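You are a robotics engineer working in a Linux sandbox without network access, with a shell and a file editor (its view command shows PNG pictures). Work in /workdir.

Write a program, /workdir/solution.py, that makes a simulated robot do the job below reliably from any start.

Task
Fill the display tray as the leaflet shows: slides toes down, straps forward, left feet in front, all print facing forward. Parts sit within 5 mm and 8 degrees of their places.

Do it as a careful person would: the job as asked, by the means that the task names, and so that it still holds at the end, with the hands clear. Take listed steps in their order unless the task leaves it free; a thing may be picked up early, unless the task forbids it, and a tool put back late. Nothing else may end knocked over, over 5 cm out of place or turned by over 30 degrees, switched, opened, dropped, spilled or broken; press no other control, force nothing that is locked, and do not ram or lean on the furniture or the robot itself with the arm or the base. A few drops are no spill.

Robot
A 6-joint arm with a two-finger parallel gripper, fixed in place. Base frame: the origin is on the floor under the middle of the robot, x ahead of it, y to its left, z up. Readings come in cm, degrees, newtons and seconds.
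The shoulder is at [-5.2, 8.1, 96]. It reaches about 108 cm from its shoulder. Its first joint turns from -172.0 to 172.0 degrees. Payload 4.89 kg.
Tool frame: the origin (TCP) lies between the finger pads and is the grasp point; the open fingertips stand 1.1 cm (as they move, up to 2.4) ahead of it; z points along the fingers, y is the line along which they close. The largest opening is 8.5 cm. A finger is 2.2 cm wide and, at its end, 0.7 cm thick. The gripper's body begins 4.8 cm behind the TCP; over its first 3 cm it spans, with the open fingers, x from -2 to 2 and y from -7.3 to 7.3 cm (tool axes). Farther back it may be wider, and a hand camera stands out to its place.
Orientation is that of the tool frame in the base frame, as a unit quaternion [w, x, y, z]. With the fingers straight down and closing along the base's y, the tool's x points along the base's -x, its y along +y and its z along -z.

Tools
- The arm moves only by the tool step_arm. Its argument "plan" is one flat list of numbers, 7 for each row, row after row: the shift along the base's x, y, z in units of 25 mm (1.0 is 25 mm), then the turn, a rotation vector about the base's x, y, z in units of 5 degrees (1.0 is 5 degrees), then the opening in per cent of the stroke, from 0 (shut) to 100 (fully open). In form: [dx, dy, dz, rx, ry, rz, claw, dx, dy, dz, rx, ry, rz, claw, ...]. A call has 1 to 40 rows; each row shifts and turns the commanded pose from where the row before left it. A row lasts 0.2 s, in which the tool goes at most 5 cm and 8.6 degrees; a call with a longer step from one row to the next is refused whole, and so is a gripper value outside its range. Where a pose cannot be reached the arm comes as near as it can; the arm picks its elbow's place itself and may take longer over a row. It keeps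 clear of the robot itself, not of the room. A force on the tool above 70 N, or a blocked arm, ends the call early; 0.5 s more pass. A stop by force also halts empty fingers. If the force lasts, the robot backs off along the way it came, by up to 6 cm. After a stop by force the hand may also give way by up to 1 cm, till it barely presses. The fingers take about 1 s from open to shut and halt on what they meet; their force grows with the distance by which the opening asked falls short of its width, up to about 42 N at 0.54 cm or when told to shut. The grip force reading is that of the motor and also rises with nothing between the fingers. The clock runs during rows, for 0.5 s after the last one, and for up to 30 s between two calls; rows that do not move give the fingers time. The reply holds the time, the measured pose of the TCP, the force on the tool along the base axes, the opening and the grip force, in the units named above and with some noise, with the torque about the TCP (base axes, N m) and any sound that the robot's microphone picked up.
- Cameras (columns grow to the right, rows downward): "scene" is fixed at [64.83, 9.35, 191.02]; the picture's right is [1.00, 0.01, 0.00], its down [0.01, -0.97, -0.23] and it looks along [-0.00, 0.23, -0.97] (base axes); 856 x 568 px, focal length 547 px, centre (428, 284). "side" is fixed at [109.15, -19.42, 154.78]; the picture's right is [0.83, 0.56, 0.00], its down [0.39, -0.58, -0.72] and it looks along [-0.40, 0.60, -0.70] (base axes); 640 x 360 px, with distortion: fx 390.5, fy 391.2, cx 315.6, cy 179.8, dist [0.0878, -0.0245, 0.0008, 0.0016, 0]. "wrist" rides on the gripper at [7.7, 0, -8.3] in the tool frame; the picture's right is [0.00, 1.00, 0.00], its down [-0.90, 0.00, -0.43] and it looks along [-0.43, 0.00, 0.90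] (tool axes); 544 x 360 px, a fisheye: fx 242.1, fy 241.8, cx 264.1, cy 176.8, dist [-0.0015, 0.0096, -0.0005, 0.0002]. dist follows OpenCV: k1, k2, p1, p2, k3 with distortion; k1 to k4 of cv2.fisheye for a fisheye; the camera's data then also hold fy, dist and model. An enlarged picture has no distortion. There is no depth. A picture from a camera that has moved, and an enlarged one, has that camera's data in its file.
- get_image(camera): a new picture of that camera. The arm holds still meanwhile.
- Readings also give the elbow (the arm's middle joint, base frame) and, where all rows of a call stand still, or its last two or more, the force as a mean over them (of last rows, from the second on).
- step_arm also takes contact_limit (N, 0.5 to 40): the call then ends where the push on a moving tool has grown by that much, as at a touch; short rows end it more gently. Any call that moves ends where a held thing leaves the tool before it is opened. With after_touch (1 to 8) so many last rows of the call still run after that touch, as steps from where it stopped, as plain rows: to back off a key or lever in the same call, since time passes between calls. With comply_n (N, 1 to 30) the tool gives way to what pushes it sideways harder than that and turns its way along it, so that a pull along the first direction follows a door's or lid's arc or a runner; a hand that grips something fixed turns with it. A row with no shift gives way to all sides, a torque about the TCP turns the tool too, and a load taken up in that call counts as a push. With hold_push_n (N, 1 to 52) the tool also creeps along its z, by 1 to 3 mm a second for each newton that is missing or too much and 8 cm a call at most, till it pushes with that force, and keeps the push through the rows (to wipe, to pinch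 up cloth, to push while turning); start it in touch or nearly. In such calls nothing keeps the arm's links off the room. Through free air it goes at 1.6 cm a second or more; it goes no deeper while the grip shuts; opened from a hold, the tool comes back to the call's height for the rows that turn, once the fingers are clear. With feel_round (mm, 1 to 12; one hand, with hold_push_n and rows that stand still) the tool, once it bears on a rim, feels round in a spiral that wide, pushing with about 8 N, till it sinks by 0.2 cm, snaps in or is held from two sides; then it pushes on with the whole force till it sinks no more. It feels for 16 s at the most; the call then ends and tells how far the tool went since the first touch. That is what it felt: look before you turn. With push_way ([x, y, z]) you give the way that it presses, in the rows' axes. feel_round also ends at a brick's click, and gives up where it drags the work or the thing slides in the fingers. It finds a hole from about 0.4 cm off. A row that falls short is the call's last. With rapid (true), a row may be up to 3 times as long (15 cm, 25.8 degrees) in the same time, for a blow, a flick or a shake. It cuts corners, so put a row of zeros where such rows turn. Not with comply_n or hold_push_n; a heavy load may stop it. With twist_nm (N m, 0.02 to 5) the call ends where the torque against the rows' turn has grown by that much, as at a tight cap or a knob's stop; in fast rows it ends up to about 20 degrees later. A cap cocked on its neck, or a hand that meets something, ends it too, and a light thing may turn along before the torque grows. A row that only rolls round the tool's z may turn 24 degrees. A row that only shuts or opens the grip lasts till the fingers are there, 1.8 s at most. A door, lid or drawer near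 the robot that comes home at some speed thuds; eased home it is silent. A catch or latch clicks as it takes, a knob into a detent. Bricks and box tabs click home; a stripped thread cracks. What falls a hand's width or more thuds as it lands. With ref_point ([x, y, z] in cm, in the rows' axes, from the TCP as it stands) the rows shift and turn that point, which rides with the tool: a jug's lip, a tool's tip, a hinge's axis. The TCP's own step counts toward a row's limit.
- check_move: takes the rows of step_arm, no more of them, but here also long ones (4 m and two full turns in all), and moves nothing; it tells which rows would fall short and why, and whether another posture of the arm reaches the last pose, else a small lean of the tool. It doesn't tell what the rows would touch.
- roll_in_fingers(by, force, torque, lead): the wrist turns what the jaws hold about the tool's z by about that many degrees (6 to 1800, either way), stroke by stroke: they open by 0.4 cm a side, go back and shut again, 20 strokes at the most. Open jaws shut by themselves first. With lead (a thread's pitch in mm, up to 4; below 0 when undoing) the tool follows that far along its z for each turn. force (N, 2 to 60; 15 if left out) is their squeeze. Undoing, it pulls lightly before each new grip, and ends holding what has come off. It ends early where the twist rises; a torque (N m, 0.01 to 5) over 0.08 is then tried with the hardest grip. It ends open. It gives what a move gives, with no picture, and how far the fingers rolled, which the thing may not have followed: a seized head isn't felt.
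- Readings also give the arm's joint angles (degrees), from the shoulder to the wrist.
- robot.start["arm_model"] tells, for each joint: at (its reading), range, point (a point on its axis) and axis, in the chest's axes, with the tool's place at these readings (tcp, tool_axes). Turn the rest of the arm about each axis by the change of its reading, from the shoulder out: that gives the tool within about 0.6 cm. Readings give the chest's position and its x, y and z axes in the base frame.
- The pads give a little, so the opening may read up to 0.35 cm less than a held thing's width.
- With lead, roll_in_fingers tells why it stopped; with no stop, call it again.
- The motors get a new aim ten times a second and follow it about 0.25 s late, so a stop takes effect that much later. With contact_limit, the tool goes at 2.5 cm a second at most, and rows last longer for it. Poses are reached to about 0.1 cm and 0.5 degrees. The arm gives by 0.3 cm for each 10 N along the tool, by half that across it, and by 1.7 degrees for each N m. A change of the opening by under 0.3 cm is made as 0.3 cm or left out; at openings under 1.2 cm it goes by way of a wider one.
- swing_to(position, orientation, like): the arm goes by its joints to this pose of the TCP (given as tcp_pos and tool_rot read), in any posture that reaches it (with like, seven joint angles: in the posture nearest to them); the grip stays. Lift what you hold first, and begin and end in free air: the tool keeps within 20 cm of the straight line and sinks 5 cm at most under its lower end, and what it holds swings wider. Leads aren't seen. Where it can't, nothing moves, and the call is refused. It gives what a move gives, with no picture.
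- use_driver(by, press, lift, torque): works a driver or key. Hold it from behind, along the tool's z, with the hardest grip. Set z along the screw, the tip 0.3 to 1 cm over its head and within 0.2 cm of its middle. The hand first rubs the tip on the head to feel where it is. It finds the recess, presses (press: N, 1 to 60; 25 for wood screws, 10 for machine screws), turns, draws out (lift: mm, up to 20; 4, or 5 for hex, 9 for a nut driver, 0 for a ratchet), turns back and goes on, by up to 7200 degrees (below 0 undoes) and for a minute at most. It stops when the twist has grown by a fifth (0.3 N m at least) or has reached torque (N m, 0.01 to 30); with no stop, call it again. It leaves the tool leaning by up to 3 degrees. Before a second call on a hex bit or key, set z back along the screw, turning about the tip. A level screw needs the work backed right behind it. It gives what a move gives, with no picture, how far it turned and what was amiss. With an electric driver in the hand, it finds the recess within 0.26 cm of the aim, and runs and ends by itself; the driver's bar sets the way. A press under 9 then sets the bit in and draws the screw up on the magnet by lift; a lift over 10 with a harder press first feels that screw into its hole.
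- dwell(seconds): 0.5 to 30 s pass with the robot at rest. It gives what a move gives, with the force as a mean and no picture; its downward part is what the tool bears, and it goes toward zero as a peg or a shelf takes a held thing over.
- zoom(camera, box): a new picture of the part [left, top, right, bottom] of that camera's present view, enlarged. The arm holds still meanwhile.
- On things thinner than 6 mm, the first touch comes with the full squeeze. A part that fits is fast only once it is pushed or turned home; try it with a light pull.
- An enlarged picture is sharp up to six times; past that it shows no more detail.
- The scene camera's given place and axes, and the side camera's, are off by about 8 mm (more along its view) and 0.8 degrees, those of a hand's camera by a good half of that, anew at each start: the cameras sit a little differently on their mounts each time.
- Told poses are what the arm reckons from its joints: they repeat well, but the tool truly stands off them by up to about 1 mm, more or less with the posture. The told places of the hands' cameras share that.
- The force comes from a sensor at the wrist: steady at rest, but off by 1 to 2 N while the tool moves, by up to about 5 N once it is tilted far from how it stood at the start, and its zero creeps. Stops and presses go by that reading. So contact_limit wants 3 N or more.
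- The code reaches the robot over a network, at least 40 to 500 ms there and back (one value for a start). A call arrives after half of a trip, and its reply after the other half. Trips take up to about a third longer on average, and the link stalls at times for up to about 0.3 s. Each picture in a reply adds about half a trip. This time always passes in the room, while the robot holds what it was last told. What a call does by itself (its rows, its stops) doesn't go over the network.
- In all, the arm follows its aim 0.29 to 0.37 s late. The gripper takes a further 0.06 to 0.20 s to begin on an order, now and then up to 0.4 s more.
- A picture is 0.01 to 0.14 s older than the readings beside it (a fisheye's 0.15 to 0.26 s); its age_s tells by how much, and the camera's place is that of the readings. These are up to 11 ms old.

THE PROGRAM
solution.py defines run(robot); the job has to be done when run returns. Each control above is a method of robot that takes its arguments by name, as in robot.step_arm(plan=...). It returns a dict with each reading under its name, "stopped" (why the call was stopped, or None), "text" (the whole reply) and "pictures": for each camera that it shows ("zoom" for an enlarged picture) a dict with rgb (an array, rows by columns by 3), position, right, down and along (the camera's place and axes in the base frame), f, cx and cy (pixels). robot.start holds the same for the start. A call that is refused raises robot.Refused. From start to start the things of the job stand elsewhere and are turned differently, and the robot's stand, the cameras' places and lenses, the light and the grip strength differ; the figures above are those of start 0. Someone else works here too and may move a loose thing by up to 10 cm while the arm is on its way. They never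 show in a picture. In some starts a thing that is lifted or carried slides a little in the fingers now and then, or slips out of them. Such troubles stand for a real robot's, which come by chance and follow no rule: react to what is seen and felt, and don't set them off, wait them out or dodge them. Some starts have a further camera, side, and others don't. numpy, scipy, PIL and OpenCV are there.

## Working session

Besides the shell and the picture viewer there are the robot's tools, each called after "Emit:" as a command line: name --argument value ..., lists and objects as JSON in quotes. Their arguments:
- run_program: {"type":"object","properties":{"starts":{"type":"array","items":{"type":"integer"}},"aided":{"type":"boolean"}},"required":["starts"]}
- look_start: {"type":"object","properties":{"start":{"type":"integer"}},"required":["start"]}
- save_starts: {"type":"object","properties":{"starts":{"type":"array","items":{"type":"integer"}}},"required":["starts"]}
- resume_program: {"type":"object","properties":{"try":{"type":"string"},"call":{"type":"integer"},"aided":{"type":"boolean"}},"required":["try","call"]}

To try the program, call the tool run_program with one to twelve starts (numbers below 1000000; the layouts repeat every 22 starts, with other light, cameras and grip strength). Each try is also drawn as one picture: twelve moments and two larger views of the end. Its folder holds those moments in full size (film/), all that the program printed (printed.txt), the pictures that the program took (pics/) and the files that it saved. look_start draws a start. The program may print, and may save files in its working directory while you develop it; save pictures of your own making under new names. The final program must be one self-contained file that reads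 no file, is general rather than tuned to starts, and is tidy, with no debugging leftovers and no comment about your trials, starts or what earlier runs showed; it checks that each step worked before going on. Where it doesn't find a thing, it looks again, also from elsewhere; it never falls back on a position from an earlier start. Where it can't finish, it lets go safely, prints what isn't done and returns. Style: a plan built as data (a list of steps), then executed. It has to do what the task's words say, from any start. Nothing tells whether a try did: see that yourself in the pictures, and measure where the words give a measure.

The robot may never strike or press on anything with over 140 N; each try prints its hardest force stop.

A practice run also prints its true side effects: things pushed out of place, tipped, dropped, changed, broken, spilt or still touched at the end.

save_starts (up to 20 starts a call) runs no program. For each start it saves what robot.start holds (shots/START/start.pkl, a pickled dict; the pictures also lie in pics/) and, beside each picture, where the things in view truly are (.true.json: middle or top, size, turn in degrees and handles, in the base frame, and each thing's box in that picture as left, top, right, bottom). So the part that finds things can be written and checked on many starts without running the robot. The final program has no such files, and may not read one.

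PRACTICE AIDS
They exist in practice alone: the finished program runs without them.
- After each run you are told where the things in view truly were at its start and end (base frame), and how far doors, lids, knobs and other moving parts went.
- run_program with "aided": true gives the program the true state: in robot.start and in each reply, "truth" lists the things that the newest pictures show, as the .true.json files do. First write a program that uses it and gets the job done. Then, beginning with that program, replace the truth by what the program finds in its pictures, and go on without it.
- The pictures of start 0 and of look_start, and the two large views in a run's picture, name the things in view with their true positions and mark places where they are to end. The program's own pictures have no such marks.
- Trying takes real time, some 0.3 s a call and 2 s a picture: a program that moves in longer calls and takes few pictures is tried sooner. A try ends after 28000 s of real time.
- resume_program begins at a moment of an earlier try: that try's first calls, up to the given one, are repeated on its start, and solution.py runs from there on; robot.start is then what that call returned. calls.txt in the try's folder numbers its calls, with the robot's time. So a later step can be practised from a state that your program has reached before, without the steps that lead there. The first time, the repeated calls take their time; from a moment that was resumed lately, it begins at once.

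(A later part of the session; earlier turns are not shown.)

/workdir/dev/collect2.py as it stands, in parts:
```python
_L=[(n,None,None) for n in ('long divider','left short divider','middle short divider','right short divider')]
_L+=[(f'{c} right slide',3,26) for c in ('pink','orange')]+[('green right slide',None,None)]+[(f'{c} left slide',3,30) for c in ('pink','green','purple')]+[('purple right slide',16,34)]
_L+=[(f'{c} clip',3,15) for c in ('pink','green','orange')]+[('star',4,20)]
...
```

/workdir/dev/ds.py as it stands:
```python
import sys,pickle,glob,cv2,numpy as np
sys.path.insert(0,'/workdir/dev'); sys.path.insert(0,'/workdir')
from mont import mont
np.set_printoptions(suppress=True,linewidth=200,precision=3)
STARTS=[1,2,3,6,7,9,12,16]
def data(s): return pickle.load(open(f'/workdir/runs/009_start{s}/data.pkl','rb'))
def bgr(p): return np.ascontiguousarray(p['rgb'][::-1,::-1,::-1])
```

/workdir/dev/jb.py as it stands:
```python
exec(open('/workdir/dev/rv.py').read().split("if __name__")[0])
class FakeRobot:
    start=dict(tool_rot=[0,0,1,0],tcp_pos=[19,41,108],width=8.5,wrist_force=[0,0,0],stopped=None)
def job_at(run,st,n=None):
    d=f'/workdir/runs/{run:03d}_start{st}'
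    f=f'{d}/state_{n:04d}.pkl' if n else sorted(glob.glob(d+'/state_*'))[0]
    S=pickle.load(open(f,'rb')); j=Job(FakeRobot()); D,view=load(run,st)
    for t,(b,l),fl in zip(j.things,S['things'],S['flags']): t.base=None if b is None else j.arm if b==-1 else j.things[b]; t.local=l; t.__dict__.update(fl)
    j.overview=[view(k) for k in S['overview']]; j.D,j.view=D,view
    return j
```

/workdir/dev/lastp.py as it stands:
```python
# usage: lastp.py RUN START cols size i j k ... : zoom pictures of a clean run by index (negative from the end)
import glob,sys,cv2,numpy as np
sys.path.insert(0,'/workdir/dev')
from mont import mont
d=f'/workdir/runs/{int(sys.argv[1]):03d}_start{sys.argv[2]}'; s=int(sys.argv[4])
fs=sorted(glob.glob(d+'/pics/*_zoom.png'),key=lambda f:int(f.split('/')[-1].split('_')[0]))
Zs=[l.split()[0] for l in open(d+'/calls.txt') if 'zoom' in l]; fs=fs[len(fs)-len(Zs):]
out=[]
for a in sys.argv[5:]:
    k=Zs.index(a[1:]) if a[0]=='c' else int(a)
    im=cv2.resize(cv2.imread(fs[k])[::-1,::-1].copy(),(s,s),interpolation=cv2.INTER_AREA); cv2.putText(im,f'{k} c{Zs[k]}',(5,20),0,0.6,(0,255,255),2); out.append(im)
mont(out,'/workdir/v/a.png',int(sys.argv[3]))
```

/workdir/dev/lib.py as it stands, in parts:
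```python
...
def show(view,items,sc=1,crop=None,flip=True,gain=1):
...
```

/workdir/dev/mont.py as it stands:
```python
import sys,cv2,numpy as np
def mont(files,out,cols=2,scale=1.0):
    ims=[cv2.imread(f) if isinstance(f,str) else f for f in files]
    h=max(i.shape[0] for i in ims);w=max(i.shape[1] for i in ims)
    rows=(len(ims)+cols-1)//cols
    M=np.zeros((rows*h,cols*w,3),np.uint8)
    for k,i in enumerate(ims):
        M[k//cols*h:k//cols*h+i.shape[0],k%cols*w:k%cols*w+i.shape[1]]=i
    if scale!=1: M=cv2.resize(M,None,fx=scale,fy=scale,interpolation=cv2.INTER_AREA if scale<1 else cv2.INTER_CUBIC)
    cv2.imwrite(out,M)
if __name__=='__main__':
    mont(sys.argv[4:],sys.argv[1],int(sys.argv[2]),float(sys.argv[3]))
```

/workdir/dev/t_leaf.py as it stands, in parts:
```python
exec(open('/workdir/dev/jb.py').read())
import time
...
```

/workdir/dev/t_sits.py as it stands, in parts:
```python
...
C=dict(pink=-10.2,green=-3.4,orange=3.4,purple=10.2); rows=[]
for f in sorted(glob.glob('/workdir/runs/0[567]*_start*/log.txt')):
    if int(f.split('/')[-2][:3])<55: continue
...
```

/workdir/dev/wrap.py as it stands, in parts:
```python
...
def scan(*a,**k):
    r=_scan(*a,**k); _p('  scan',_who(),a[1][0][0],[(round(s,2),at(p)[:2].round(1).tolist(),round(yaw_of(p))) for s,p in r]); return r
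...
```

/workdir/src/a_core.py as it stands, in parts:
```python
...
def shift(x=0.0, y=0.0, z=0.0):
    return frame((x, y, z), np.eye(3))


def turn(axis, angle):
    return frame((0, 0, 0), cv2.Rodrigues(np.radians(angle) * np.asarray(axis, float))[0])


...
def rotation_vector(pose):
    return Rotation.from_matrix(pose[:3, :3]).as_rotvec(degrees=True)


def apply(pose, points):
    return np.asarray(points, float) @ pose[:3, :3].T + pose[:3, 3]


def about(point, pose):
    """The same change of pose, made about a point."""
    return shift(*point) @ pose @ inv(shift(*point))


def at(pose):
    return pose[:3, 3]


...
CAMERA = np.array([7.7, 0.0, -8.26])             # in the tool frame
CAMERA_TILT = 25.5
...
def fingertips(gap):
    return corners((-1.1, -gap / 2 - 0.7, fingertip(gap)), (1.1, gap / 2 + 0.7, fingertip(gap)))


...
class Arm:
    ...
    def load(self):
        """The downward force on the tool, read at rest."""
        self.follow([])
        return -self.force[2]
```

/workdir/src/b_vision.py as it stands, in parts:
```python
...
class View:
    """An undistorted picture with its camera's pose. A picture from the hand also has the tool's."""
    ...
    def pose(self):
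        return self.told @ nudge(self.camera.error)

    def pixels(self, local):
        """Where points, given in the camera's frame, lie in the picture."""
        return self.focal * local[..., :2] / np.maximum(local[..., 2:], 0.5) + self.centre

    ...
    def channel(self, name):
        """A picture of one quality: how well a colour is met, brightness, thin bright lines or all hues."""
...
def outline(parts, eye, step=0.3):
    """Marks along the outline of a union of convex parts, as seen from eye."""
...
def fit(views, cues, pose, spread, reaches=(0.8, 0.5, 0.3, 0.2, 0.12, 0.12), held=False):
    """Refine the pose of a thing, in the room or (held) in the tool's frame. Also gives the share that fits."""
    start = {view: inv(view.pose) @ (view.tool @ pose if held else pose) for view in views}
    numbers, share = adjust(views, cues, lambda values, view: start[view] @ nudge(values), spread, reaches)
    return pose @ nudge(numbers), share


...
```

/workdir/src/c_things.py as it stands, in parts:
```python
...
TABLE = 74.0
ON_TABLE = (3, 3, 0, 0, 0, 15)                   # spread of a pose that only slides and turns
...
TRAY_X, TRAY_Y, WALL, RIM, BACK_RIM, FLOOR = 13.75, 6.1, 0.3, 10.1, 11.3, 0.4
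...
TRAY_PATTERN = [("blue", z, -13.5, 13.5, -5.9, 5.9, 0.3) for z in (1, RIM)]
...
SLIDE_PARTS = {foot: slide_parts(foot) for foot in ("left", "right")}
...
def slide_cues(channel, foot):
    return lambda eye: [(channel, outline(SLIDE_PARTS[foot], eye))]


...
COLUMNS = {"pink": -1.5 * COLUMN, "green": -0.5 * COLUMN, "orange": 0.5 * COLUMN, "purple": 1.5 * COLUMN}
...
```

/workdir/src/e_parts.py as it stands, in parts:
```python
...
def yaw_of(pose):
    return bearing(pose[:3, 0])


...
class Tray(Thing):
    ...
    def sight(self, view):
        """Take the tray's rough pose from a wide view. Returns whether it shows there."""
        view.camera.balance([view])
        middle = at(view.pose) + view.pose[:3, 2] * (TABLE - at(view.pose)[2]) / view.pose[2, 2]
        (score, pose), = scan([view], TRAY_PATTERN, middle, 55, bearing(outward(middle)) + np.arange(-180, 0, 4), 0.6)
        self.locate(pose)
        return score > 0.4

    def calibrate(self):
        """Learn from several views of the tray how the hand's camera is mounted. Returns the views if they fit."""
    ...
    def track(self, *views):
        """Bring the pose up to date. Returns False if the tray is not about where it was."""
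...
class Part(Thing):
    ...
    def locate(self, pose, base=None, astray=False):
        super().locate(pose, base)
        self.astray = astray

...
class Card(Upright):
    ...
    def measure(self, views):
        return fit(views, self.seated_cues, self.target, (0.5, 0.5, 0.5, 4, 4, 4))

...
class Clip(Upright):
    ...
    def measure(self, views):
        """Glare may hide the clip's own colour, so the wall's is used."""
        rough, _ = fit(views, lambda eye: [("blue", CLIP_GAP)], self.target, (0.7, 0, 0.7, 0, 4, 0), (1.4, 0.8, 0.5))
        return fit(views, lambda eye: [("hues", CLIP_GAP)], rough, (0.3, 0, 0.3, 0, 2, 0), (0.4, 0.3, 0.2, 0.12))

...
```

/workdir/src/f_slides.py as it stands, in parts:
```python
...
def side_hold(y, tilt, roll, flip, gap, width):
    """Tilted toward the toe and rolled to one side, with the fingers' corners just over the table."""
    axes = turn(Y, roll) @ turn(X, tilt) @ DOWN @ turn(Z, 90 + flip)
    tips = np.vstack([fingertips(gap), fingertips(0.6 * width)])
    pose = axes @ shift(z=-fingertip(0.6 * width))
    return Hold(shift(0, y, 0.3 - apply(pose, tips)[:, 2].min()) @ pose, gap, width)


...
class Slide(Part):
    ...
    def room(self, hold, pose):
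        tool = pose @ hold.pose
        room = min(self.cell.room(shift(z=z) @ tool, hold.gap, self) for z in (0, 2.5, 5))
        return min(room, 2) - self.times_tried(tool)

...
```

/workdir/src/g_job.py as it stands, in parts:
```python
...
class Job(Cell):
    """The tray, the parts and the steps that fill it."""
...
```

```bash
cd /workdir; cat dev/rv.py | head -30; cat runs/073_start302/pics/$(ls runs/073_start302/pics | grep zoom.json | tail -1); ls runs/073_start302/pics | head -12; ls runs | awk -F_ '{print $1}' | uniq -c | tail -22; df -h /workdir | tail -1; cat dev/meas.py
```

```text
# usage: rv.py RUN START cols scale crop k k k ...   (views, with the overlays of the last fit using them)
exec(open('/workdir/dev/lib.py').read())
import pickle
from mont import mont
def load(run,start):
    d=f'/workdir/runs/{int(run):03d}_start{start}'
    D=pickle.load(open(d+'/dev.pkl','rb')); fs=sorted(glob.glob(d+'/pics/*_zoom.png'),key=lambda f:int(f.split('/')[-1].split('_')[0]))
    fs=fs[len(fs)-len(D['views']):]
    cam=Camera(*D['cam'][:2]); sc=Camera(*D['cam'][2:])
    def view(k):
        m=D['views'][k]; pic=dict(m['pic'],rgb=cv2.imread(fs[k])[...,::-1])
        v=View(pic,sc) if m['tool'] is None else View(pic,cam,m['tool'],m['gap']); v.m=m; return v
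    return D,view
if __name__=='__main__':
    run,start,cols,sc,crop=sys.argv[1:6]; D,view=load(run,start); ims=[]
    for a in sys.argv[6:]:
        plain=a.endswith('p'); k=int(a.rstrip('p')); v=view(k); items=[]; last={}
        for f in D['fits']:
            if k in f['views']: last[f['who']]=f
        for f in ([] if plain else last.values()):
            items.append((lambda eye,f=f:f['marks'][f['views'].index(k)],v.tool@f['pose'] if f['held'] else f['pose']))
        im=show(v,items,float(sc),int(crop) if items else None); cv2.putText(im,f"{k} n{v.m['n']}",(5,20),0,0.6,(0,255,255),2); ims.append(im)
    mont(ims,'/workdir/v/a.png',int(cols))
{"position": [77.14, 36.03, 106.31], "right": [-0.755, -0.6558, 0.0006], "down": [-0.4175, 0.4814, 0.7708], "along": [-0.5057, 0.5817, -0.6371], "f": 335.9, "cx": 272.4, "cy": 364.0, "age_s": 0.166}000_scene.json
000_scene.png
000_side.json
000_side.png
000_wrist.json
000_wrist.png
001_zoom.json
001_zoom.png
003_zoom.json
003_zoom.png
006_zoom.json
006_zoom.png
      1 047
      5 048
      1 049
     10 050
      6 051
      1 052
      1 053
      1 054
      1 055
      6 056
      6 057
     10 058
      1 059
      3 060
      1 061
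     12 062
     12 068
      8 069
      1 070
      1 071
      1 072
     10 073
/dev/vda        252G   18G   64G  23% /
# rows: start; tray x y yaw; long; 3 short; then pink L,R,clip; green L,R,clip; orange L,R,clip; purple L,R   (x y yaw each)
import sys,numpy as np
C=[-10.2,-3.4,3.4,10.2]
want=[('long',0,-.33,0)]+[(f's{k}',x,-.35,90) for k,x in enumerate((-6.8,0,6.8))]
for c,x in zip('pgou',C): want+=[(c+'L',x,-3.11,180),(c+'R',x,2.46,180)]+([(c+'c',x,-6.1,0)] if c!='u' else [])
for line in sys.stdin:
    v=[float(a) for a in line.replace(',',' ').split()]
    if not v: continue
    P=np.array(v[1:]).reshape(-1,3); t=P[0]; a=np.radians(t[2]); R=np.array([[np.cos(a),np.sin(a)],[-np.sin(a),np.cos(a)]])
    E=[(n,*(R@(p[:2]-t[:2])-(x,y)),(p[2]-t[2]-w+180)%360-180) for (n,x,y,w),p in zip(want,P[1:])]
    print(int(v[0]),' '.join(f'{n}{x:+.1f}{y:+.1f}' + (f'/{w:.0f}' if abs(w)>1.5 else '') for n,x,y,w in E),'| worst %s %.2f'%max(((n,np.hypot(x,y)) for n,x,y,w in E),key=lambda k:k[1]))
```

```bash
cd /workdir; cat dev/lib.py | head -30; cat > dev/t_seat.py <<'EOF'
exec(open('/workdir/dev/jb.py').read())
import json
def clean_views(run,st):
    d=f'/workdir/runs/{run:03d}_start{st}'
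    fs=sorted(glob.glob(d+'/pics/*_zoom.png'),key=lambda f:int(f.split('/')[-1].split('_')[0]))
    j=Job(FakeRobot()); mount=shift(*CAMERA)@turn(Y,-CAMERA_TILT)@turn(Z,90)
    def view(k):
        pic=dict(json.load(open(fs[k][:-3]+'json')),rgb=cv2.imread(fs[k])[...,::-1])
        v=View(pic,j.wrist); return View(pic,j.wrist,v.told@inv(mount),8.5)
    j.tray.sight(View(dict(json.load(open(fs[0][:-3]+'json')),rgb=cv2.imread(fs[0])[...,::-1]),j.overhead)); j.tray.sight(view(1))
    it=iter(range(2,7)); look=Tray.look; Tray.look=lambda *a,**k:view(next(it)); j.tray.calibrate(); Tray.look=look
    return j,view,len(fs)
def samples(runs):
    for d in runs:
        run,st=int(d.split('/')[-1][:3]),int(d.split('start')[-1])
        try: D,view=load(run,st)
        except Exception: continue
        j=Job(FakeRobot()); cache={}
        F=[f for f in D['fits'] if f['who'].startswith('measure') and len(f['marks'][0])==1 and f['marks'][0][0][0] in COLUMNS]
        for f in F:
            ms=[D['views'][k] for k in f['views']]; T=[t for m in ms for t in m['truth'] or []]
            if not T: continue
            col=f['marks'][0][0][0]
            # tray pose after tracking = the one the next view saw, else from the start pose
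            tr=[t for t in T if 'tray' in t['name']]
            if not tr: continue
            TP=shift(*tr[0]['centre'][:2],TABLE)@turn(Z,tr[0]['yaw'])
            foot='right' if apply(inv(TP),at(f['start']))[1]>0 else 'left'
            s=j.parts[f'{col} {foot} slide']; tray=f['start']@shift(z=0.2)@inv(s.seat)
            t=[t for t in T if col in t['name'] and foot+'-foot' in t['name']]
            if not t: continue
            c=apply(inv(TP),np.array(t[-1]['centre']))-apply(s.seat,(0,0,2.36))
            if norm(c)>2.5: continue
            j.tray.locate(tray)
            for k in f['views']:
                if k not in cache: cache[k]=view(k)
            yield dict(run=run,st=st,n=f['n'],name=s.name,true=c,tilt=t[-1]['tilt'],yaw=(t[-1]['yaw']-tr[0]['yaw'])%360-180,ks=f['views']),s,[cache[k] for k in f['views']]
            cache={k:cache[k] for k in f['views']}
def report(s,pose,share):
    e=inv(s.target)@pose
    c=apply(inv(s.tray.pose)@pose,(0,0,2.36))-apply(s.seat,(0,0,2.36))
    return np.r_[c,rotation_vector(e),share]
if __name__=='__main__':
    j,view,n=clean_views(73,302); print(j.wrist.error.round(2),j.tray.pose[:3,3],n)
    j.tray.locate(j.tray.pose)
    for ks in ((-2,-1),(-6,-5,-3),(-5,-4),(-6,-5,-4,-3)):
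        vs=[view(n+k) for k in ks]
        if not j.tray.track(*vs):
            _,p=scan(vs,TRAY_PATTERN,at(j.tray.pose),22,yaw_of(j.tray.pose)+np.arange(-46,47,2),.3)[0]; j.tray.locate(fit(vs,tray_outline,p,ON_TABLE,(1.5,1,.6))[0]); print(j.tray.track(*vs))
        s=j.parts['purple right slide']; print(ks,report(s,*s.measure(vs)).round(2))
EOF
python3 dev/t_seat.py
```

```text
import sys,glob
sys.path.insert(0,'/workdir/dev')
exec(''.join(open(f).read() for f in sorted(glob.glob('/workdir/src/[a-z]_*.py'))))
from ds import *
import json,time
def truth(s): return json.load(open(f'/workdir/shots/{s}/pics/000_scene.true.json'))['things']
def tpose(t,z=None): c=t['centre']; return shift(c[0],c[1],74 if z is None else c[2]+z)@turn(Z,t['yaw'])
def th(T,n): return [t for t in T if n in t['name']]
def diff(a,b): d=inv(b)@a; return np.r_[at(d),rotation_vector(d)].round(2)
def views(s,err=None):
    D=data(s); cam=Camera(); sc=Camera(); V={}
    for d in D: V.setdefault(d['tag'],[]).append(View(d['pic'],sc) if d['tag']=='scene' else View(d['pic'],cam,d['tool'],8.5))
    cam.balance(V['tray']); sc.balance(V['scene'])
    try: cam.error=np.load(f'/workdir/dev/he_{s}.npy') if err is None else err
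    except FileNotFoundError: pass
    return V
def show(view,items,sc=1,crop=None,flip=True,gain=1):
    im=cv2.resize(np.clip(view.rgb[...,::-1]*gain*(.6+.4*view.free[...,None]),0,255).astype(np.uint8),None,fx=sc,fy=sc,interpolation=cv2.INTER_CUBIC); allp=[]
    for cues,pose in items:
        loc=inv(view.pose)@pose
        for k,(n,m) in enumerate(cues(at(inv(loc)))):
            for u,v in (view.pixels(apply(loc,m[:,:3]))+.5)*sc-.5:
                if abs(u)<5000 and abs(v)<5000: cv2.circle(im,(int(u*16),int(v*16)),9,[(0,255,255),(255,255,0),(0,0,255)][k%3],-1,cv2.LINE_AA,4); allp.append((u,v))
    if crop:
        c=np.clip(np.median(allp,0),crop//2,np.array(im.shape[1::-1])-crop//2).astype(int); im=im[c[1]-crop//2:c[1]+crop//2,c[0]-crop//2:c[0]+crop//2]
    return np.ascontiguousarray(im[::-1,::-1]) if flip and view.tool is not None else im
[ 0.33  0.27 -0.74  0.4   0.1   0.54] [54.789 53.061 74.   ] 208
False
(-2, -1) [ 0.08  0.13 -0.04 -0.97 -0.51  0.3   0.05]
True
(-6, -5, -3) [-0.47  0.07  0.04  2.14  1.35  6.72  0.52]
(-5, -4) [-0.27  0.21 -0.04  0.86  1.65  0.91  0.25]
(-6, -5, -4, -3) [-0.49  0.06 -0.    2.7   0.79  8.42  0.48]
```

```bash
cd /workdir; cat > dev/t_seat2.py <<'EOF'
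exec(open('/workdir/dev/t_seat.py').read().split("if __name__=='__main__':\n    j,view")[0])
j,view,n=clean_views(73,302)
vs=[view(n+k) for k in (-6,-5,-4,-3)]
_,p=scan(vs,TRAY_PATTERN,at(j.tray.pose),22,yaw_of(j.tray.pose)+np.arange(-46,47,2),.3)[0]; j.tray.locate(fit(vs,tray_outline,p,ON_TABLE,(1.5,1,.6))[0]); print(j.tray.track(*vs))
s=j.parts['purple right slide']; ims=[]
for ks in ((-2,-1),(-6,-5,-3),(-2,-1,-4)):
    vs=[view(n+k) for k in ks]; print(j.tray.track(*vs))
    pose,share=s.measure(vs); print(ks,report(s,pose,share).round(2))
    if ks==(-2,-1,-4):
        pose,share=s.measure(vs[:2])
        for v in vs: ims.append(show(v,[(slide_cues('purple','right'),pose)],3,600))
mont(ims,'/workdir/v/a.png',3)
EOF
python3 dev/t_seat2.py
```

```text
True
True
(-2, -1) [-0.31  0.04  0.03  1.78  1.85  0.86  0.51]
True
(-6, -5, -3) [-0.46  0.07  0.04  2.17  1.37  6.7   0.53]
False
(-2, -1, -4) [-0.56  0.17 -0.04  2.2   0.51  7.31  0.55]
```

View /workdir/v/a.png

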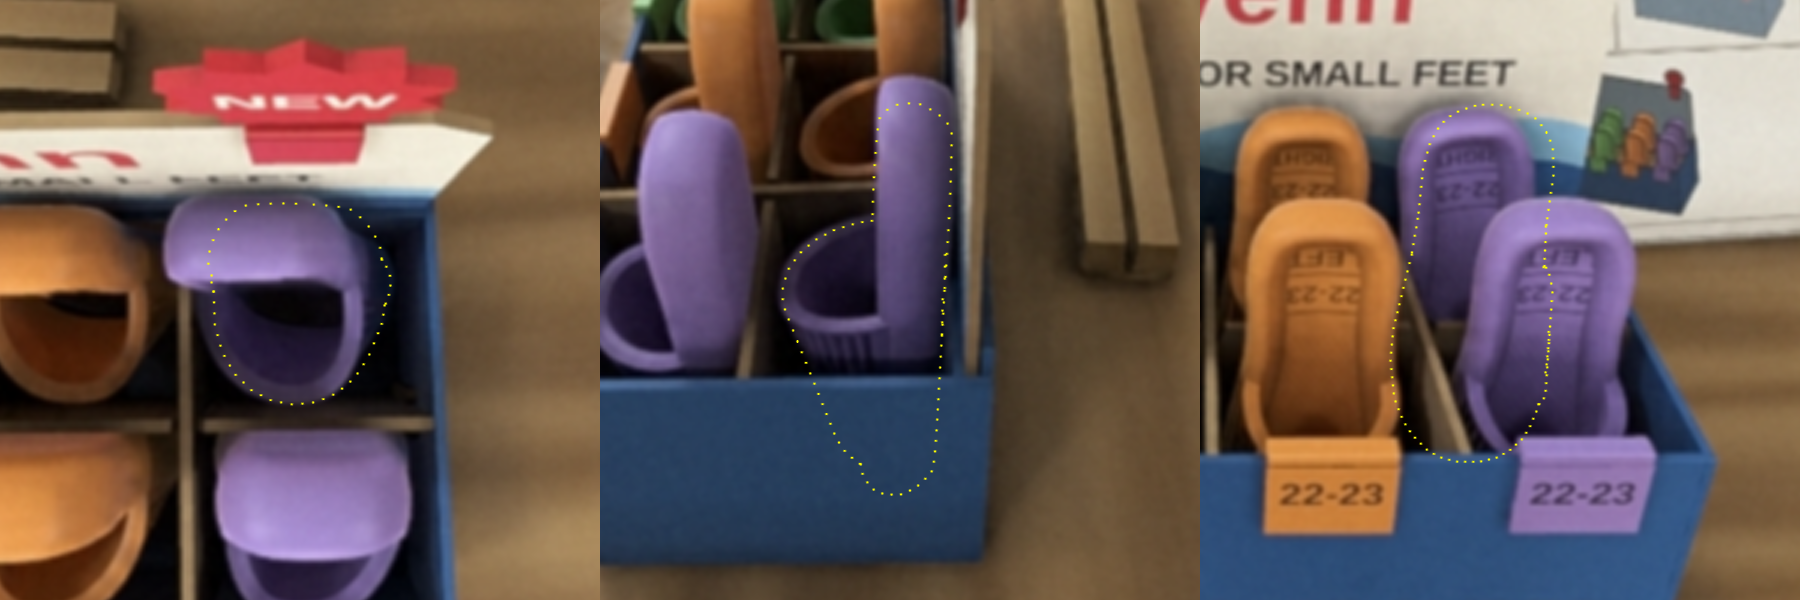

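```bash
cd /workdir; cat > dev/t_seat3.py <<'EOF'
exec(open('/workdir/dev/t_seat.py').read().split("if __name__=='__main__':\n    j,view")[0])
import sys,time
def cues_of(self):
    middle = apply(self.seat, (0, 0, 2.36))[:2]
    def cues(eye):
        marks = outline(SLIDE_PARTS[self.foot], eye)
        points, eye = apply(self.seat, marks[:, :3]), apply(self.seat, eye)
        at_rim = points + (eye - points) * np.maximum(RIM - points[:, 2:], 0) / (eye[2] - points[:, 2:])
        return [(self.colour, marks[np.all(abs(at_rim[:, :2] - middle) < (3.1, 2.55), axis=1)])]
    return cues
def multi(self,views,leans=(0,-6,6),spread=(0.4, 0.3, 0.4, 6, 4, 4),piv=5):
    cues=cues_of(self)
    return [fit(views, cues, self.target @ shift(z=-0.2)@about((0,piv,0),turn(Z,l)), spread, (1, 0.8, 0.5, 0.3, 0.2, 0.12)) for l in leans]
part=int(sys.argv[1]); out=[]
if part==0:
    j,view,n=clean_views(73,302); vs=[view(n+k) for k in (-6,-5,-4,-3)]
    _,p=scan(vs,TRAY_PATTERN,at(j.tray.pose),22,yaw_of(j.tray.pose)+np.arange(-46,47,2),.3)[0]; j.tray.locate(fit(vs,tray_outline,p,ON_TABLE,(1.5,1,.6))[0]); j.tray.track(*vs)
    s=j.parts['purple right slide']
    for ks in ((-2,-1),(-6,-5,-3)):
        vs=[view(n+k) for k in ks]; j.tray.track(*vs)
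        for r in multi(s,vs): print(ks,report(s,*r).round(2))
runs=[d for d in sorted(glob.glob('/workdir/runs/0[567]*_start*')) if int(d.split('/')[-1][:3])>=55][part::2]
for m,s,vs in samples(runs):
    m['R']=np.array([report(s,*r) for r in multi(s,vs)]); out.append(m)
pickle.dump(out,open(f'/workdir/dev/seat_{part}.pkl','wb')); print(len(out))
EOF
export OMP_NUM_THREADS=1 OPENBLAS_NUM_THREADS=1; time (python3 dev/t_seat3.py 0 & python3 dev/t_seat3.py 1; wait)
```

```text
(-2, -1) [-0.31  0.04  0.03  1.78  1.85  0.86  0.51]
(-2, -1) [-0.2   0.03  0.08  2.12  4.36 -5.66  0.5 ]
(-2, -1) [-0.34  0.08  0.15  1.32  0.01  8.14  0.61]
(-6, -5, -3) [-0.46  0.07  0.04  2.17  1.37  6.7   0.53]
(-6, -5, -3) [-0.42  0.16  0.24  0.91  0.9  -4.    0.36]
(-6, -5, -3) [-0.46  0.06  0.02  2.42  1.04  7.4   0.55]
305
351
real	1m16.588s
user	2m17.801s
sys	0m1.987s
```

```bash
cd /workdir; cat > dev/t_seat4.py <<'EOF'
import pickle,numpy as np
np.set_printoptions(suppress=True,linewidth=200,precision=2)
S=pickle.load(open('/workdir/dev/seat_0.pkl','rb'))+pickle.load(open('/workdir/dev/seat_1.pkl','rb'))
T=np.array([s['true'] for s in S]); R=np.array([s['R'] for s in S]); nv=np.array([len(s['ks']) for s in S])
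print('true mean',T.mean(0),'sd',T.std(0))
for name,E in (('single',R[:,0]),('multi',R[np.arange(len(R)),R[:,:,6].argmax(1)])):
  for k in (2,3):
    m=(nv==k)&(E[:,6]>0.24)&(abs(T).max(1)<1)
    print(name,k,m.sum(),'err mean',(E[m,:3]-T[m]).mean(0),'sd',(E[m,:3]-T[m]).std(0),'max',abs(E[m,:3]-T[m]).max(0),'lean pct',np.percentile(abs(E[m,5]),(50,90,99,100)))
    A=np.c_[E[m][:,[0,5,4]],np.ones(m.sum())]; c=np.linalg.lstsq(A,T[m,0],rcond=None)[0]; print('  coef',c.round(3),(A@c-T[m,0]).std().round(3))
E=R[np.arange(len(R)),R[:,:,6].argmax(1)]
for i in np.argsort(-np.maximum(abs(E[:,5])/10,abs(T[:,0])))[:30]:
    s=S[i]; print(s['run'],s['st'],s['n'],s['name'][:12],len(s['ks']),'true',s['true'],s['tilt'],'est',E[i],'single',R[i,0,[0,5,6]])
EOF
python3 dev/t_seat4.py
```

```text
true mean [0.01 0.13 0.02] sd [0.18 0.13 0.05]
single 2 364 err mean [-0.06 -0.06  0.11] sd [0.19 0.11 0.13] max [0.51 0.35 0.53] lean pct [0.93 1.98 3.23 4.57]
  coef [ 0.41  0.04 -0.01  0.01] 0.158
single 3 287 err mean [ 0.   -0.08  0.18] sd [0.15 0.12 0.1 ] max [0.56 0.42 0.51] lean pct [0.79 1.92 3.18 3.96]
  coef [ 1.03 -0.08  0.01 -0.01] 0.117
multi 2 364 err mean [-0.06 -0.06  0.1 ] sd [0.19 0.11 0.14] max [0.51 0.35 0.53] lean pct [1.6  4.11 6.   7.01]
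  coef [ 0.45  0.01 -0.01  0.03] 0.157
multi 3 287 err mean [-0.   -0.09  0.16] sd [0.16 0.12 0.1 ] max [0.42 0.42 0.51] lean pct [0.99 3.64 5.38 5.56]
  coef [ 0.72 -0.03 -0.   -0.  ] 0.138
57 169 418 purple left  2 true [-0.29 -0.03 -0.05] 92 est [-0.26 -0.14  0.03 -0.44  2.62  7.01  0.49] single [ 0.01 -0.16  0.48]
56 163 360 pink left sl 2 true [-0.02 -0.01 -0.05] 93 est [-0.06 -0.04  0.11 -0.67  2.88 -6.58  0.44] single [-0.26  0.69  0.4 ]
62 186 173 orange right 2 true [-0.02  0.17  0.05] 90 est [-0.11  0.05 -0.07  1.63  3.19 -6.42  0.6 ] single [-0.27  0.13  0.58]
56 162 373 pink left sl 2 true [-0.08  0.07 -0.05] 91 est [-0.02  0.07  0.18 -0.58  3.29 -6.12  0.49] single [-0.18  1.5   0.45]
62 185 301 pink left sl 2 true [-0.07  0.17 -0.05] 93 est [-0.01  0.01  0.22 -0.96  3.2  -5.93  0.5 ] single [-0.24  0.8   0.42]
69 274 312 purple left  2 true [-0.19 -0.   -0.05] 93 est [-0.29 -0.2   0.07 -0.77  3.08 -5.68  0.5 ] single [-0.08  0.59  0.43]
68 228 221 green right  2 true [ 0.3  -0.2  -0.05] 95 est [ 0.11 -0.27 -0.12 -1.45 -0.26 -5.63  0.59] single [0.26 3.11 0.59]
62 192 278 pink left sl 2 true [-0.09  0.06 -0.05] 91 est [-0.02  0.12  0.26 -0.16  3.59 -5.59  0.58] single [-0.2   1.18  0.51]
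62 186 521 green left s 3 true [-0.07  0.28  0.05] 90 est [ 0.09  0.13  0.35  2.19  2.07 -5.56  0.43] single [-0.23 -2.11  0.41]
57 167 788 green right  3 true [ 0.27 -0.08  0.05] 90 est [-0.09 -0.13  0.01  1.25  1.45 -5.49  0.52] single [-0.3  -2.17  0.48]
69 290 291 green left s 2 true [-0.07 -0.   -0.05] 93 est [-0.01 -0.12  0.22 -1.42  2.66 -5.43  0.64] single [-0.24  1.23  0.61]
57 169 1025 green left s 3 true [0.02 0.2  0.05] 90 est [ 0.04  0.02  0.16  2.65  4.68 -5.41  0.58] single [-0.19 -1.05  0.51]
56 164 378 purple left  2 true [-0.22 -0.11  0.15] 79 est [ 0.14 -0.08  0.53 10.03  0.25 -5.41  0.45] single [0.1  1.   0.44]
62 186 521 green right  3 true [0.37 0.23 0.05] 90 est [ 0.    0.06  0.17  3.03 -0.02 -5.38  0.52] single [-0.07 -3.96  0.49]
69 217 313 green left s 2 true [-0.09  0.01 -0.05] 93 est [-0.21 -0.07  0.1  -0.71  0.95 -5.37  0.57] single [-0.38 -1.86  0.52]
62 189 283 pink left sl 2 true [ 0.02 -0.04 -0.05] 93 est [ 0.07 -0.05  0.16 -1.25  1.73 -5.31  0.53] single [-0.16 -1.65  0.47]
69 217 334 purple left  2 true [-0.18  0.03 -0.05] 92 est [-0.23 -0.   -0.02 -0.29  1.21 -5.28  0.68] single [-0.14  1.46  0.65]
68 273 322 pink left sl 2 true [-0.02 -0.01 -0.05] 93 est [ 0.04 -0.2   0.21 -0.42  3.08 -5.19  0.47] single [-0.17 -0.5   0.44]
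56 163 380 green left s 2 true [-0.08  0.16 -0.05] 92 est [-0.07 -0.02  0.14  0.24  3.56 -5.14  0.54] single [-0.26  1.3   0.54]
57 167 338 green left s 2 true [0.15 0.15 0.05] 90 est [ 0.   -0.06  0.07  2.32 -6.33  5.09  0.52] single [ 0.18 -0.9   0.46]
69 238 396 pink left sl 2 true [ 0.04  0.07 -0.05] 91 est [-0.08  0.05  0.18  0.51  5.38 -5.02  0.5 ] single [-0.02 -0.69  0.45]
69 290 577 green left s 3 true [-0.    0.21  0.05] 90 est [-0.13  0.06  0.13  1.97  4.37 -5.01  0.53] single [-0.2  -1.81  0.48]
57 168 1036 green left s 3 true [-0.27  0.2   0.05] 90 est [-0.26  0.05  0.15  2.23  3.88 -4.92  0.52] single [-0.27 -0.63  0.49]
68 278 611 green left s 3 true [-0.16  0.25  0.05] 90 est [-0.31  0.07  0.13  2.01  4.5  -4.87  0.48] single [-0.18 -0.76  0.46]
62 188 283 pink left sl 2 true [-0.13 -0.07 -0.05] 93 est [ 0.01 -0.1   0.19 -1.58  2.87 -4.85  0.53] single [-0.29  0.76  0.5 ]
62 192 299 green left s 2 true [-0.23  0.1  -0.05] 91 est [-0.06  0.11  0.27 -0.1   3.59 -4.84  0.62] single [-0.21 -0.18  0.58]
68 232 516 pink left sl 3 true [-0.06  0.28  0.05] 90 est [ 0.01  0.12  0.43  1.93  2.4  -4.78  0.4 ] single [-0.09 -0.24  0.4 ]
56 164 357 pink left sl 2 true [-0.17  0.07 -0.05] 92 est [-0.29 -0.19  0.04  0.42  2.39  4.77  0.42] single [-0.08  2.09  0.4 ]
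68 236 194 purple right 2 true [-0.28  0.25  0.05] 89 est [-0.53  0.23 -0.08  2.31 -0.15  4.76  0.57] single [-0.26  0.39  0.46]
68 257 676 green right  3 true [0.27 0.26 0.05] 90 est [ 0.17 -0.02  0.2   3.58  0.01 -4.76  0.54] single [ 0.07 -2.21  0.51]
```

```bash
cd /workdir; cat >> dev/t_seat4.py <<'EOF'
print('-----')
for name,E in (('single',R[:,0]),('multi',R[np.arange(len(R)),R[:,:,6].argmax(1)])):
  for k in (2,3):
   for foot in ('left','right'):
    m=(nv==k)&(E[:,6]>0.24)&(abs(T).max(1)<1)&np.array([foot in s['name'] for s in S])
    heel=E[m,0]-np.radians(E[m,5])*6.5+np.radians(E[m,4])*1.36
    A=np.c_[heel,np.ones(m.sum())]; c=np.linalg.lstsq(A,T[m,0],rcond=None)[0]
    print(name,k,foot,m.sum(),'heel pct',np.percentile(heel,(0,1,10,50,90,99,100)),'coef',c.round(2),(A@c-T[m,0]).std().round(3),'true',np.percentile(T[m,0],(0,1,10,50,90,99,100)))
EOF
python3 dev/t_seat4.py | sed -n '/-----/,$p'
```

```text
-----
single 2 left 185 heel pct [-0.46 -0.43 -0.34 -0.11  0.17  0.33  0.56] coef [ 0.19 -0.09] 0.123 true [-0.43 -0.4  -0.29 -0.09  0.06  0.15  0.2 ]
single 2 right 179 heel pct [-0.52 -0.48 -0.37 -0.17  0.06  0.33  0.6 ] coef [0.34 0.18] 0.127 true [-0.28 -0.22 -0.02  0.12  0.32  0.42  0.47]
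single 3 left 143 heel pct [-0.37 -0.36 -0.17 -0.03  0.11  0.23  0.28] coef [ 0.74 -0.09] 0.076 true [-0.42 -0.38 -0.28 -0.11  0.02  0.12  0.14]
single 3 right 144 heel pct [-0.27 -0.16 -0.09  0.08  0.29  0.43  0.46] coef [0.62 0.09] 0.109 true [-0.21 -0.19 -0.03  0.16  0.33  0.44  0.46]
multi 2 left 185 heel pct [-1.   -0.78 -0.42 -0.08  0.59  0.76  0.76] coef [ 0.07 -0.11] 0.125 true [-0.43 -0.4  -0.29 -0.09  0.06  0.15  0.2 ]
multi 2 right 179 heel pct [-1.07 -0.65 -0.47 -0.21  0.4   0.74  0.81] coef [0.15 0.15] 0.131 true [-0.28 -0.22 -0.02  0.12  0.32  0.42  0.47]
multi 3 left 143 heel pct [-0.52 -0.47 -0.24 -0.02  0.29  0.7   0.77] coef [ 0.16 -0.12] 0.109 true [-0.42 -0.38 -0.28 -0.11  0.02  0.12  0.14]
multi 3 right 144 heel pct [-0.31 -0.29 -0.15  0.09  0.42  0.67  0.71] coef [0.33 0.11] 0.121 true [-0.21 -0.19 -0.03  0.16  0.33  0.44  0.46]
```

```bash
cd /workdir; cat > dev/t_seat5.py <<'EOF'
exec(open('/workdir/dev/t_seat.py').read().split("if __name__=='__main__':\n    j,view")[0])
j,view,n=clean_views(73,302)
vs=[view(n+k) for k in (-6,-5,-4,-3)]
_,p=scan(vs,TRAY_PATTERN,at(j.tray.pose),22,yaw_of(j.tray.pose)+np.arange(-46,47,2),.3)[0]; j.tray.locate(fit(vs,tray_outline,p,ON_TABLE,(1.5,1,.6))[0]); print(j.tray.track(*vs))
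s=j.parts['purple right slide']; ims=[]
for k in range(60,n):
    v=view(k); loc=apply(inv(v.pose),apply(s.target,(0,-3,1))); px=v.pixels(loc); H,W=v.rgb.shape[:2]; r=int(7*v.focal/loc[2])
    if loc[2]>5 and loc[2]<45 and r<px[0]<W-r and r<px[1]<H-r and v.channel('purple')[int(px[1]),int(px[0])]>.5:
        im=show(v,[(slide_cues('purple','right'),s.target)],1,None,False)[int(px[1])-r:int(px[1])+r,int(px[0])-r:int(px[0])+r]
        im=cv2.resize(np.ascontiguousarray(im[::-1,::-1]),(220,220),interpolation=cv2.INTER_CUBIC); cv2.putText(im,str(k),(5,20),0,0.6,(0,255,255),2); ims.append(im)
print(len(ims)); mont(ims[:32],'/workdir/v/a.png',8)
EOF
python3 dev/t_seat5.py
```

```text
True
39
```

View /workdir/v/a.png

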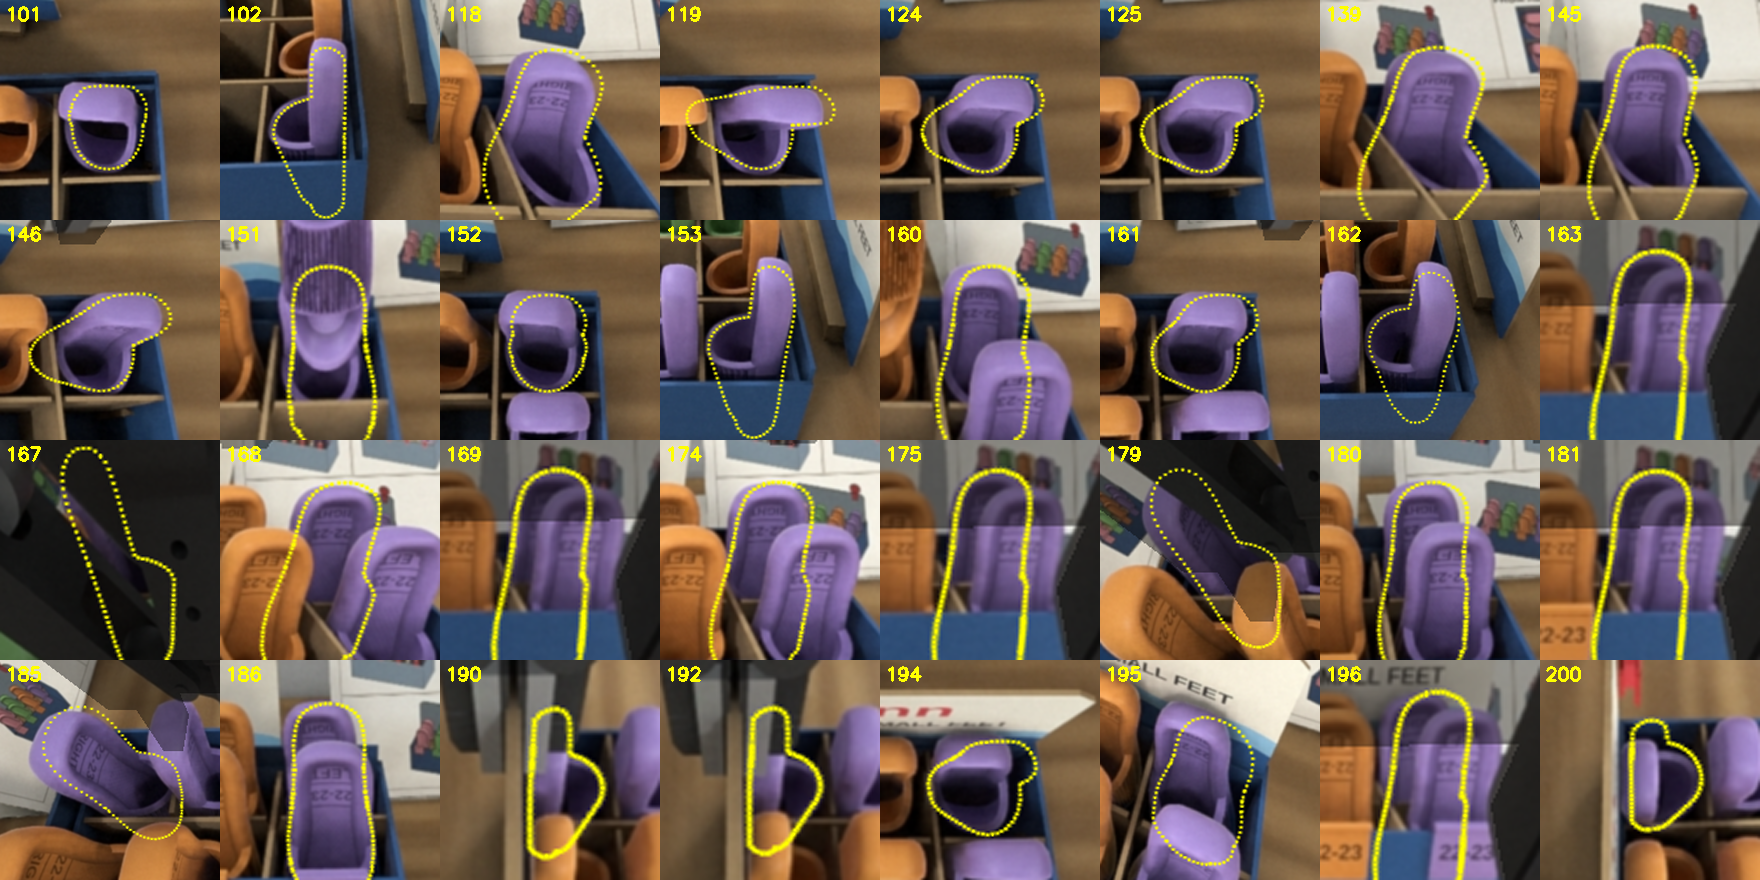

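```bash
cd /workdir; cat > dev/t_mend.py <<'EOF'
exec(open('/workdir/dev/jb.py').read())
j=Job(FakeRobot()); j.unknown.locate(None); j.tray.locate(shift(45,40,TABLE)@turn(Z,-50))
for p in j.parts.values(): p.locate(p.target,j.tray)
for n in ('purple right slide','green right slide','green left slide'):
    s=j.parts[n]
    for y in (-4.6,-5.2):
        print(n,y,[(t,round(s.room(side_hold(y,t,0,0,6.0,4.3),s.pose),2)) for t in (40,45,52,60,65,70,75,80)])
h=side_hold(-4.6,70,0,0,6,4.3); print(apply(inv(j.tray.pose)@s.pose@h.pose,np.array([(0,0,0),CAMERA])), apply(h.pose,fingertips(4.3)).round(1))
EOF
python3 dev/t_mend.py; grep -n "def reachable" -A12 src/a_core.py; grep -n "def hand_balls" -A22 src/a_core.py; grep -n "" runs/073_start309/calls.txt | tail -75 | awk '{printf "%s %s %s | ", $1,$2,$4}'
```

```text
purple right slide -4.6 [(40, np.float64(-0.43)), (45, np.float64(-0.03)), (52, np.float64(0.25)), (60, np.float64(0.25)), (65, np.float64(0.25)), (70, np.float64(0.25)), (75, np.float64(0.25)), (80, np.float64(-0.12))]
purple right slide -5.2 [(40, np.float64(-0.06)), (45, np.float64(0.26)), (52, np.float64(0.25)), (60, np.float64(0.25)), (65, np.float64(0.25)), (70, np.float64(0.25)), (75, np.float64(0.25)), (80, np.float64(-0.12))]
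green right slide -4.6 [(40, np.float64(-0.43)), (45, np.float64(-0.03)), (52, np.float64(0.25)), (60, np.float64(0.25)), (65, np.float64(0.25)), (70, np.float64(0.25)), (75, np.float64(0.25)), (80, np.float64(0.25))]
green right slide -5.2 [(40, np.float64(-0.06)), (45, np.float64(0.26)), (52, np.float64(0.25)), (60, np.float64(0.25)), (65, np.float64(0.25)), (70, np.float64(0.25)), (75, np.float64(0.25)), (80, np.float64(0.25))]
green left slide -4.6 [(40, np.float64(0.27)), (45, np.float64(0.26)), (52, np.float64(0.25)), (60, np.float64(0.25)), (65, np.float64(0.25)), (70, np.float64(0.25)), (75, np.float64(0.25)), (80, np.float64(0.25))]
green left slide -5.2 [(40, np.float64(0.27)), (45, np.float64(0.26)), (52, np.float64(0.25)), (60, np.float64(0.25)), (65, np.float64(0.25)), (70, np.float64(0.25)), (75, np.float64(0.25)), (80, np.float64(0.25))]
[[ -3.32   -2.906  14.71 ]
 [ -3.32  -12.967  19.838]] [[-2.8 -5.1  0.4]
 [-2.8 -5.1  0.4]
 [ 2.8 -5.1  0.4]
 [ 2.8 -5.1  0.4]
 [-2.8 -4.4  2.4]
 [-2.8 -4.4  2.4]
 [ 2.8 -4.4  2.4]
 [ 2.8 -4.4  2.4]]
128:def reachable(tool, spare=0.5):
129-    q, left, _ = solve_arm(tool)
130-    return left >= spare and bool(np.all((q >= JOINT_RANGE[:, 0]) & (q <= JOINT_RANGE[:, 1])))
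131-
132-
133-def outward(point):
134-    return unit((point - SHOULDER) * (1, 1, 0))
135-
136-
137-def drawn_in(tool, spare=1.0):
138-    """The pose, moved toward the robot as far as the reach asks, or away from it as far as the elbow asks."""
139-    for _ in range(12):
140-        q, left, _ = solve_arm(tool)
156:def hand_balls(gap):
157-    """Balls (x, y, z, radius) in the tool frame that cover the gripper and its camera."""
158-    tip, pad = fingertip(gap), gap / 2
159-    finger = [(x, pad + 0.35, tip - 0.35, 0.35) for x in (-0.8, 0, 0.8)]
160-    finger += [(x, pad + 0.6, tip - back, 0.65) for x in (-0.5, 0.5) for back in (1.5, 2.8)]
161-    finger += [(0, pad + 1.2, tip - 4.2, 1.3), (0, pad + 1.8, tip - 5.6, 1.5)]
162-    finger += [(x, y, -6.6, 1.6) for x in (-0.5, 0.5) for y in (1.2, 3.3, 4.7 + gap / 9)]
163-    body = [(0, 0, -9.5, 4.0), (0, 0, -13, 4.2), (4.5, 0, -11.5, 2.2), (8.3, 0, -9.7, 2.7)]
164-    return np.vstack([finger, np.array(finger) * (1, -1, 1, 1), body])
165-
166-
167-def distance_to(points, boxes):
168-    """Each point's distance from the nearest of the boxes (pose, low, high); below 0 inside one."""
169-    poses, low, high = (np.array(column) for column in zip(*boxes))
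170-    local = (points - poses[:, None, :3, 3]) @ poses[:, :3, :3]
171-    excess = np.maximum(low[:, None] - local, local - high[:, None])
172-    return np.min(norm(np.maximum(excess, 0), axis=2) + np.minimum(excess.max(2), 0), axis=0)
173-
174-
175-def clearance(tool, balls, boxes):
176-    """The least distance to the boxes from the arm and from balls that ride on the tool."""
177-    chain = solve_arm(tool)[2]
178-    links = np.linspace(chain[:-1], chain[1:], 6).reshape(-1, 3)
691:691 1610.8 zoom | 692:692 1614.5 step_arm | 693:693 1614.7 zoom | 694:694 1620.1 step_arm | 695:695 1620.3 zoom | 696:696 1624.2 step_arm | 697:697 1624.3 zoom | 698:698 1628.6 step_arm | 699:699 1628.8 zoom | 700:700 1633.3 step_arm | 701:701 1633.5 zoom | 702:702 1637.0 step_arm | 703:703 1637.1 zoom | 704:704 1644.6 step_arm | 705:705 1644.8 zoom | 706:706 1649.5 step_arm | 707:707 1649.7 zoom | 708:708 1652.8 step_arm | 709:709 1653.0 zoom | 710:710 1657.7 step_arm | 711:711 1657.8 zoom | 712:712 1665.0 step_arm | 713:713 1668.5 step_arm | 714:714 1673.1 step_arm | 715:715 1673.3 zoom | 716:716 1676.9 step_arm | 717:717 1677.1 zoom | 718:718 1680.8 step_arm | 719:719 1680.9 zoom | 720:720 1686.3 step_arm | 721:721 1686.5 zoom | 722:722 1690.4 step_arm | 723:723 1690.6 zoom | 724:724 1694.9 step_arm | 725:725 1695.0 zoom | 726:726 1699.5 step_arm | 727:727 1699.7 zoom | 728:728 1703.2 step_arm | 729:729 1703.4 zoom | 730:730 1710.9 step_arm | 731:731 1711.1 zoom | 732:732 1715.8 step_arm | 733:733 1716.0 zoom | 734:734 1719.0 step_arm | 735:735 1719.2 zoom | 736:736 1723.9 step_arm | 737:737 1724.1 zoom | 738:738 1732.9 step_arm | 739:739 1736.5 step_arm | 740:740 1741.1 step_arm | 741:741 1741.3 zoom | 742:742 1744.8 step_arm | 743:743 1745.0 zoom | 744:744 1748.7 step_arm | 745:745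 1748.8 zoom | 746:746 1754.2 step_arm | 747:747 1754.4 zoom | 748:748 1758.3 step_arm | 749:749 1758.4 zoom | 750:750 1762.7 step_arm | 751:751 1762.9 zoom | 752:752 1767.4 step_arm | 753:753 1767.6 zoom | 754:754 1771.1 step_arm | 755:755 1771.3 zoom | 756:756 1778.1 step_arm | 757:757 1778.3 zoom | 758:758 1783.0 step_arm | 759:759 1783.2 zoom | 760:760 1786.2 step_arm | 761:761 1786.4 zoom | 762:762 1791.1 step_arm | 763:763 1791.3 zoom | 764:764 1798.8 step_arm | 765:765 1800.9 step_arm | 
```

```bash
cd /workdir; awk '$2>1255 && $2<1420 {printf "%s %s %s %s| ", $1,$2,$4,$5}' runs/073_start309/calls.txt; echo; Z=$(awk '$2>1270 && $2<1400 && $4=="zoom" {printf "c%s ", $1}' runs/073_start309/calls.txt); echo $Z; python3 dev/lastp.py 73 309 5 380 $(echo $Z | cut -d' ' -f1-15)
```

```text
550 1256.4 step_arm | 551 1257.8 step_arm | 552 1259.1 step_arm | 553 1260.5 step_arm | 554 1262.9 step_arm | 555 1264.0 step_arm | 556 1265.6 step_arm | 557 1269.1 step_arm | 558 1272.9 step_arm | 559 1273.1 zoom | 560 1276.7 step_arm | 561 1276.9 zoom | 562 1280.6 step_arm | 563 1280.8 zoom | 564 1286.2 step_arm | 565 1286.4 zoom | 566 1290.1 step_arm | 567 1290.2 zoom | 568 1294.4 step_arm | 569 1294.5 zoom | 570 1298.8 step_arm | 571 1299.0 zoom | 572 1302.5 step_arm | 573 1302.7 zoom | 574 1310.0 step_arm | 575 1310.2 zoom | 576 1314.7 step_arm | 577 1314.9 zoom | 578 1318.0 step_arm | 579 1318.2 zoom | 580 1322.9 step_arm | 581 1323.1 zoom | 582 1330.7 step_arm | 583 1334.2 step_arm | 584 1338.8 step_arm | 585 1339.0 zoom | 586 1342.6 step_arm | 587 1342.8 zoom | 588 1346.4 step_arm | 589 1346.6 zoom | 590 1352.0 step_arm | 591 1352.2 zoom | 592 1356.1 step_arm | 593 1356.3 zoom | 594 1360.5 step_arm | 595 1360.7 zoom | 596 1365.2 step_arm | 597 1365.4 zoom | 598 1368.9 step_arm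 | 599 1369.1 zoom | 600 1376.1 step_arm | 601 1376.3 zoom | 602 1381.0 step_arm | 603 1381.2 zoom | 604 1384.3 step_arm | 605 1384.5 zoom | 606 1389.2 step_arm | 607 1389.3 zoom | 608 1398.5 step_arm | 609 1402.0 step_arm | 610 1406.6 step_arm | 611 1406.8 zoom | 612 1410.3 step_arm | 613 1410.5 zoom | 614 1414.2 step_arm | 615 1414.4 zoom | 616 1419.7 step_arm | 617 1419.9 zoom | 
c559 c561 c563 c565 c567 c569 c571 c573 c575 c577 c579 c581 c585 c587 c589 c591 c593 c595 c597 c599 c601 c603 c605 c607
```

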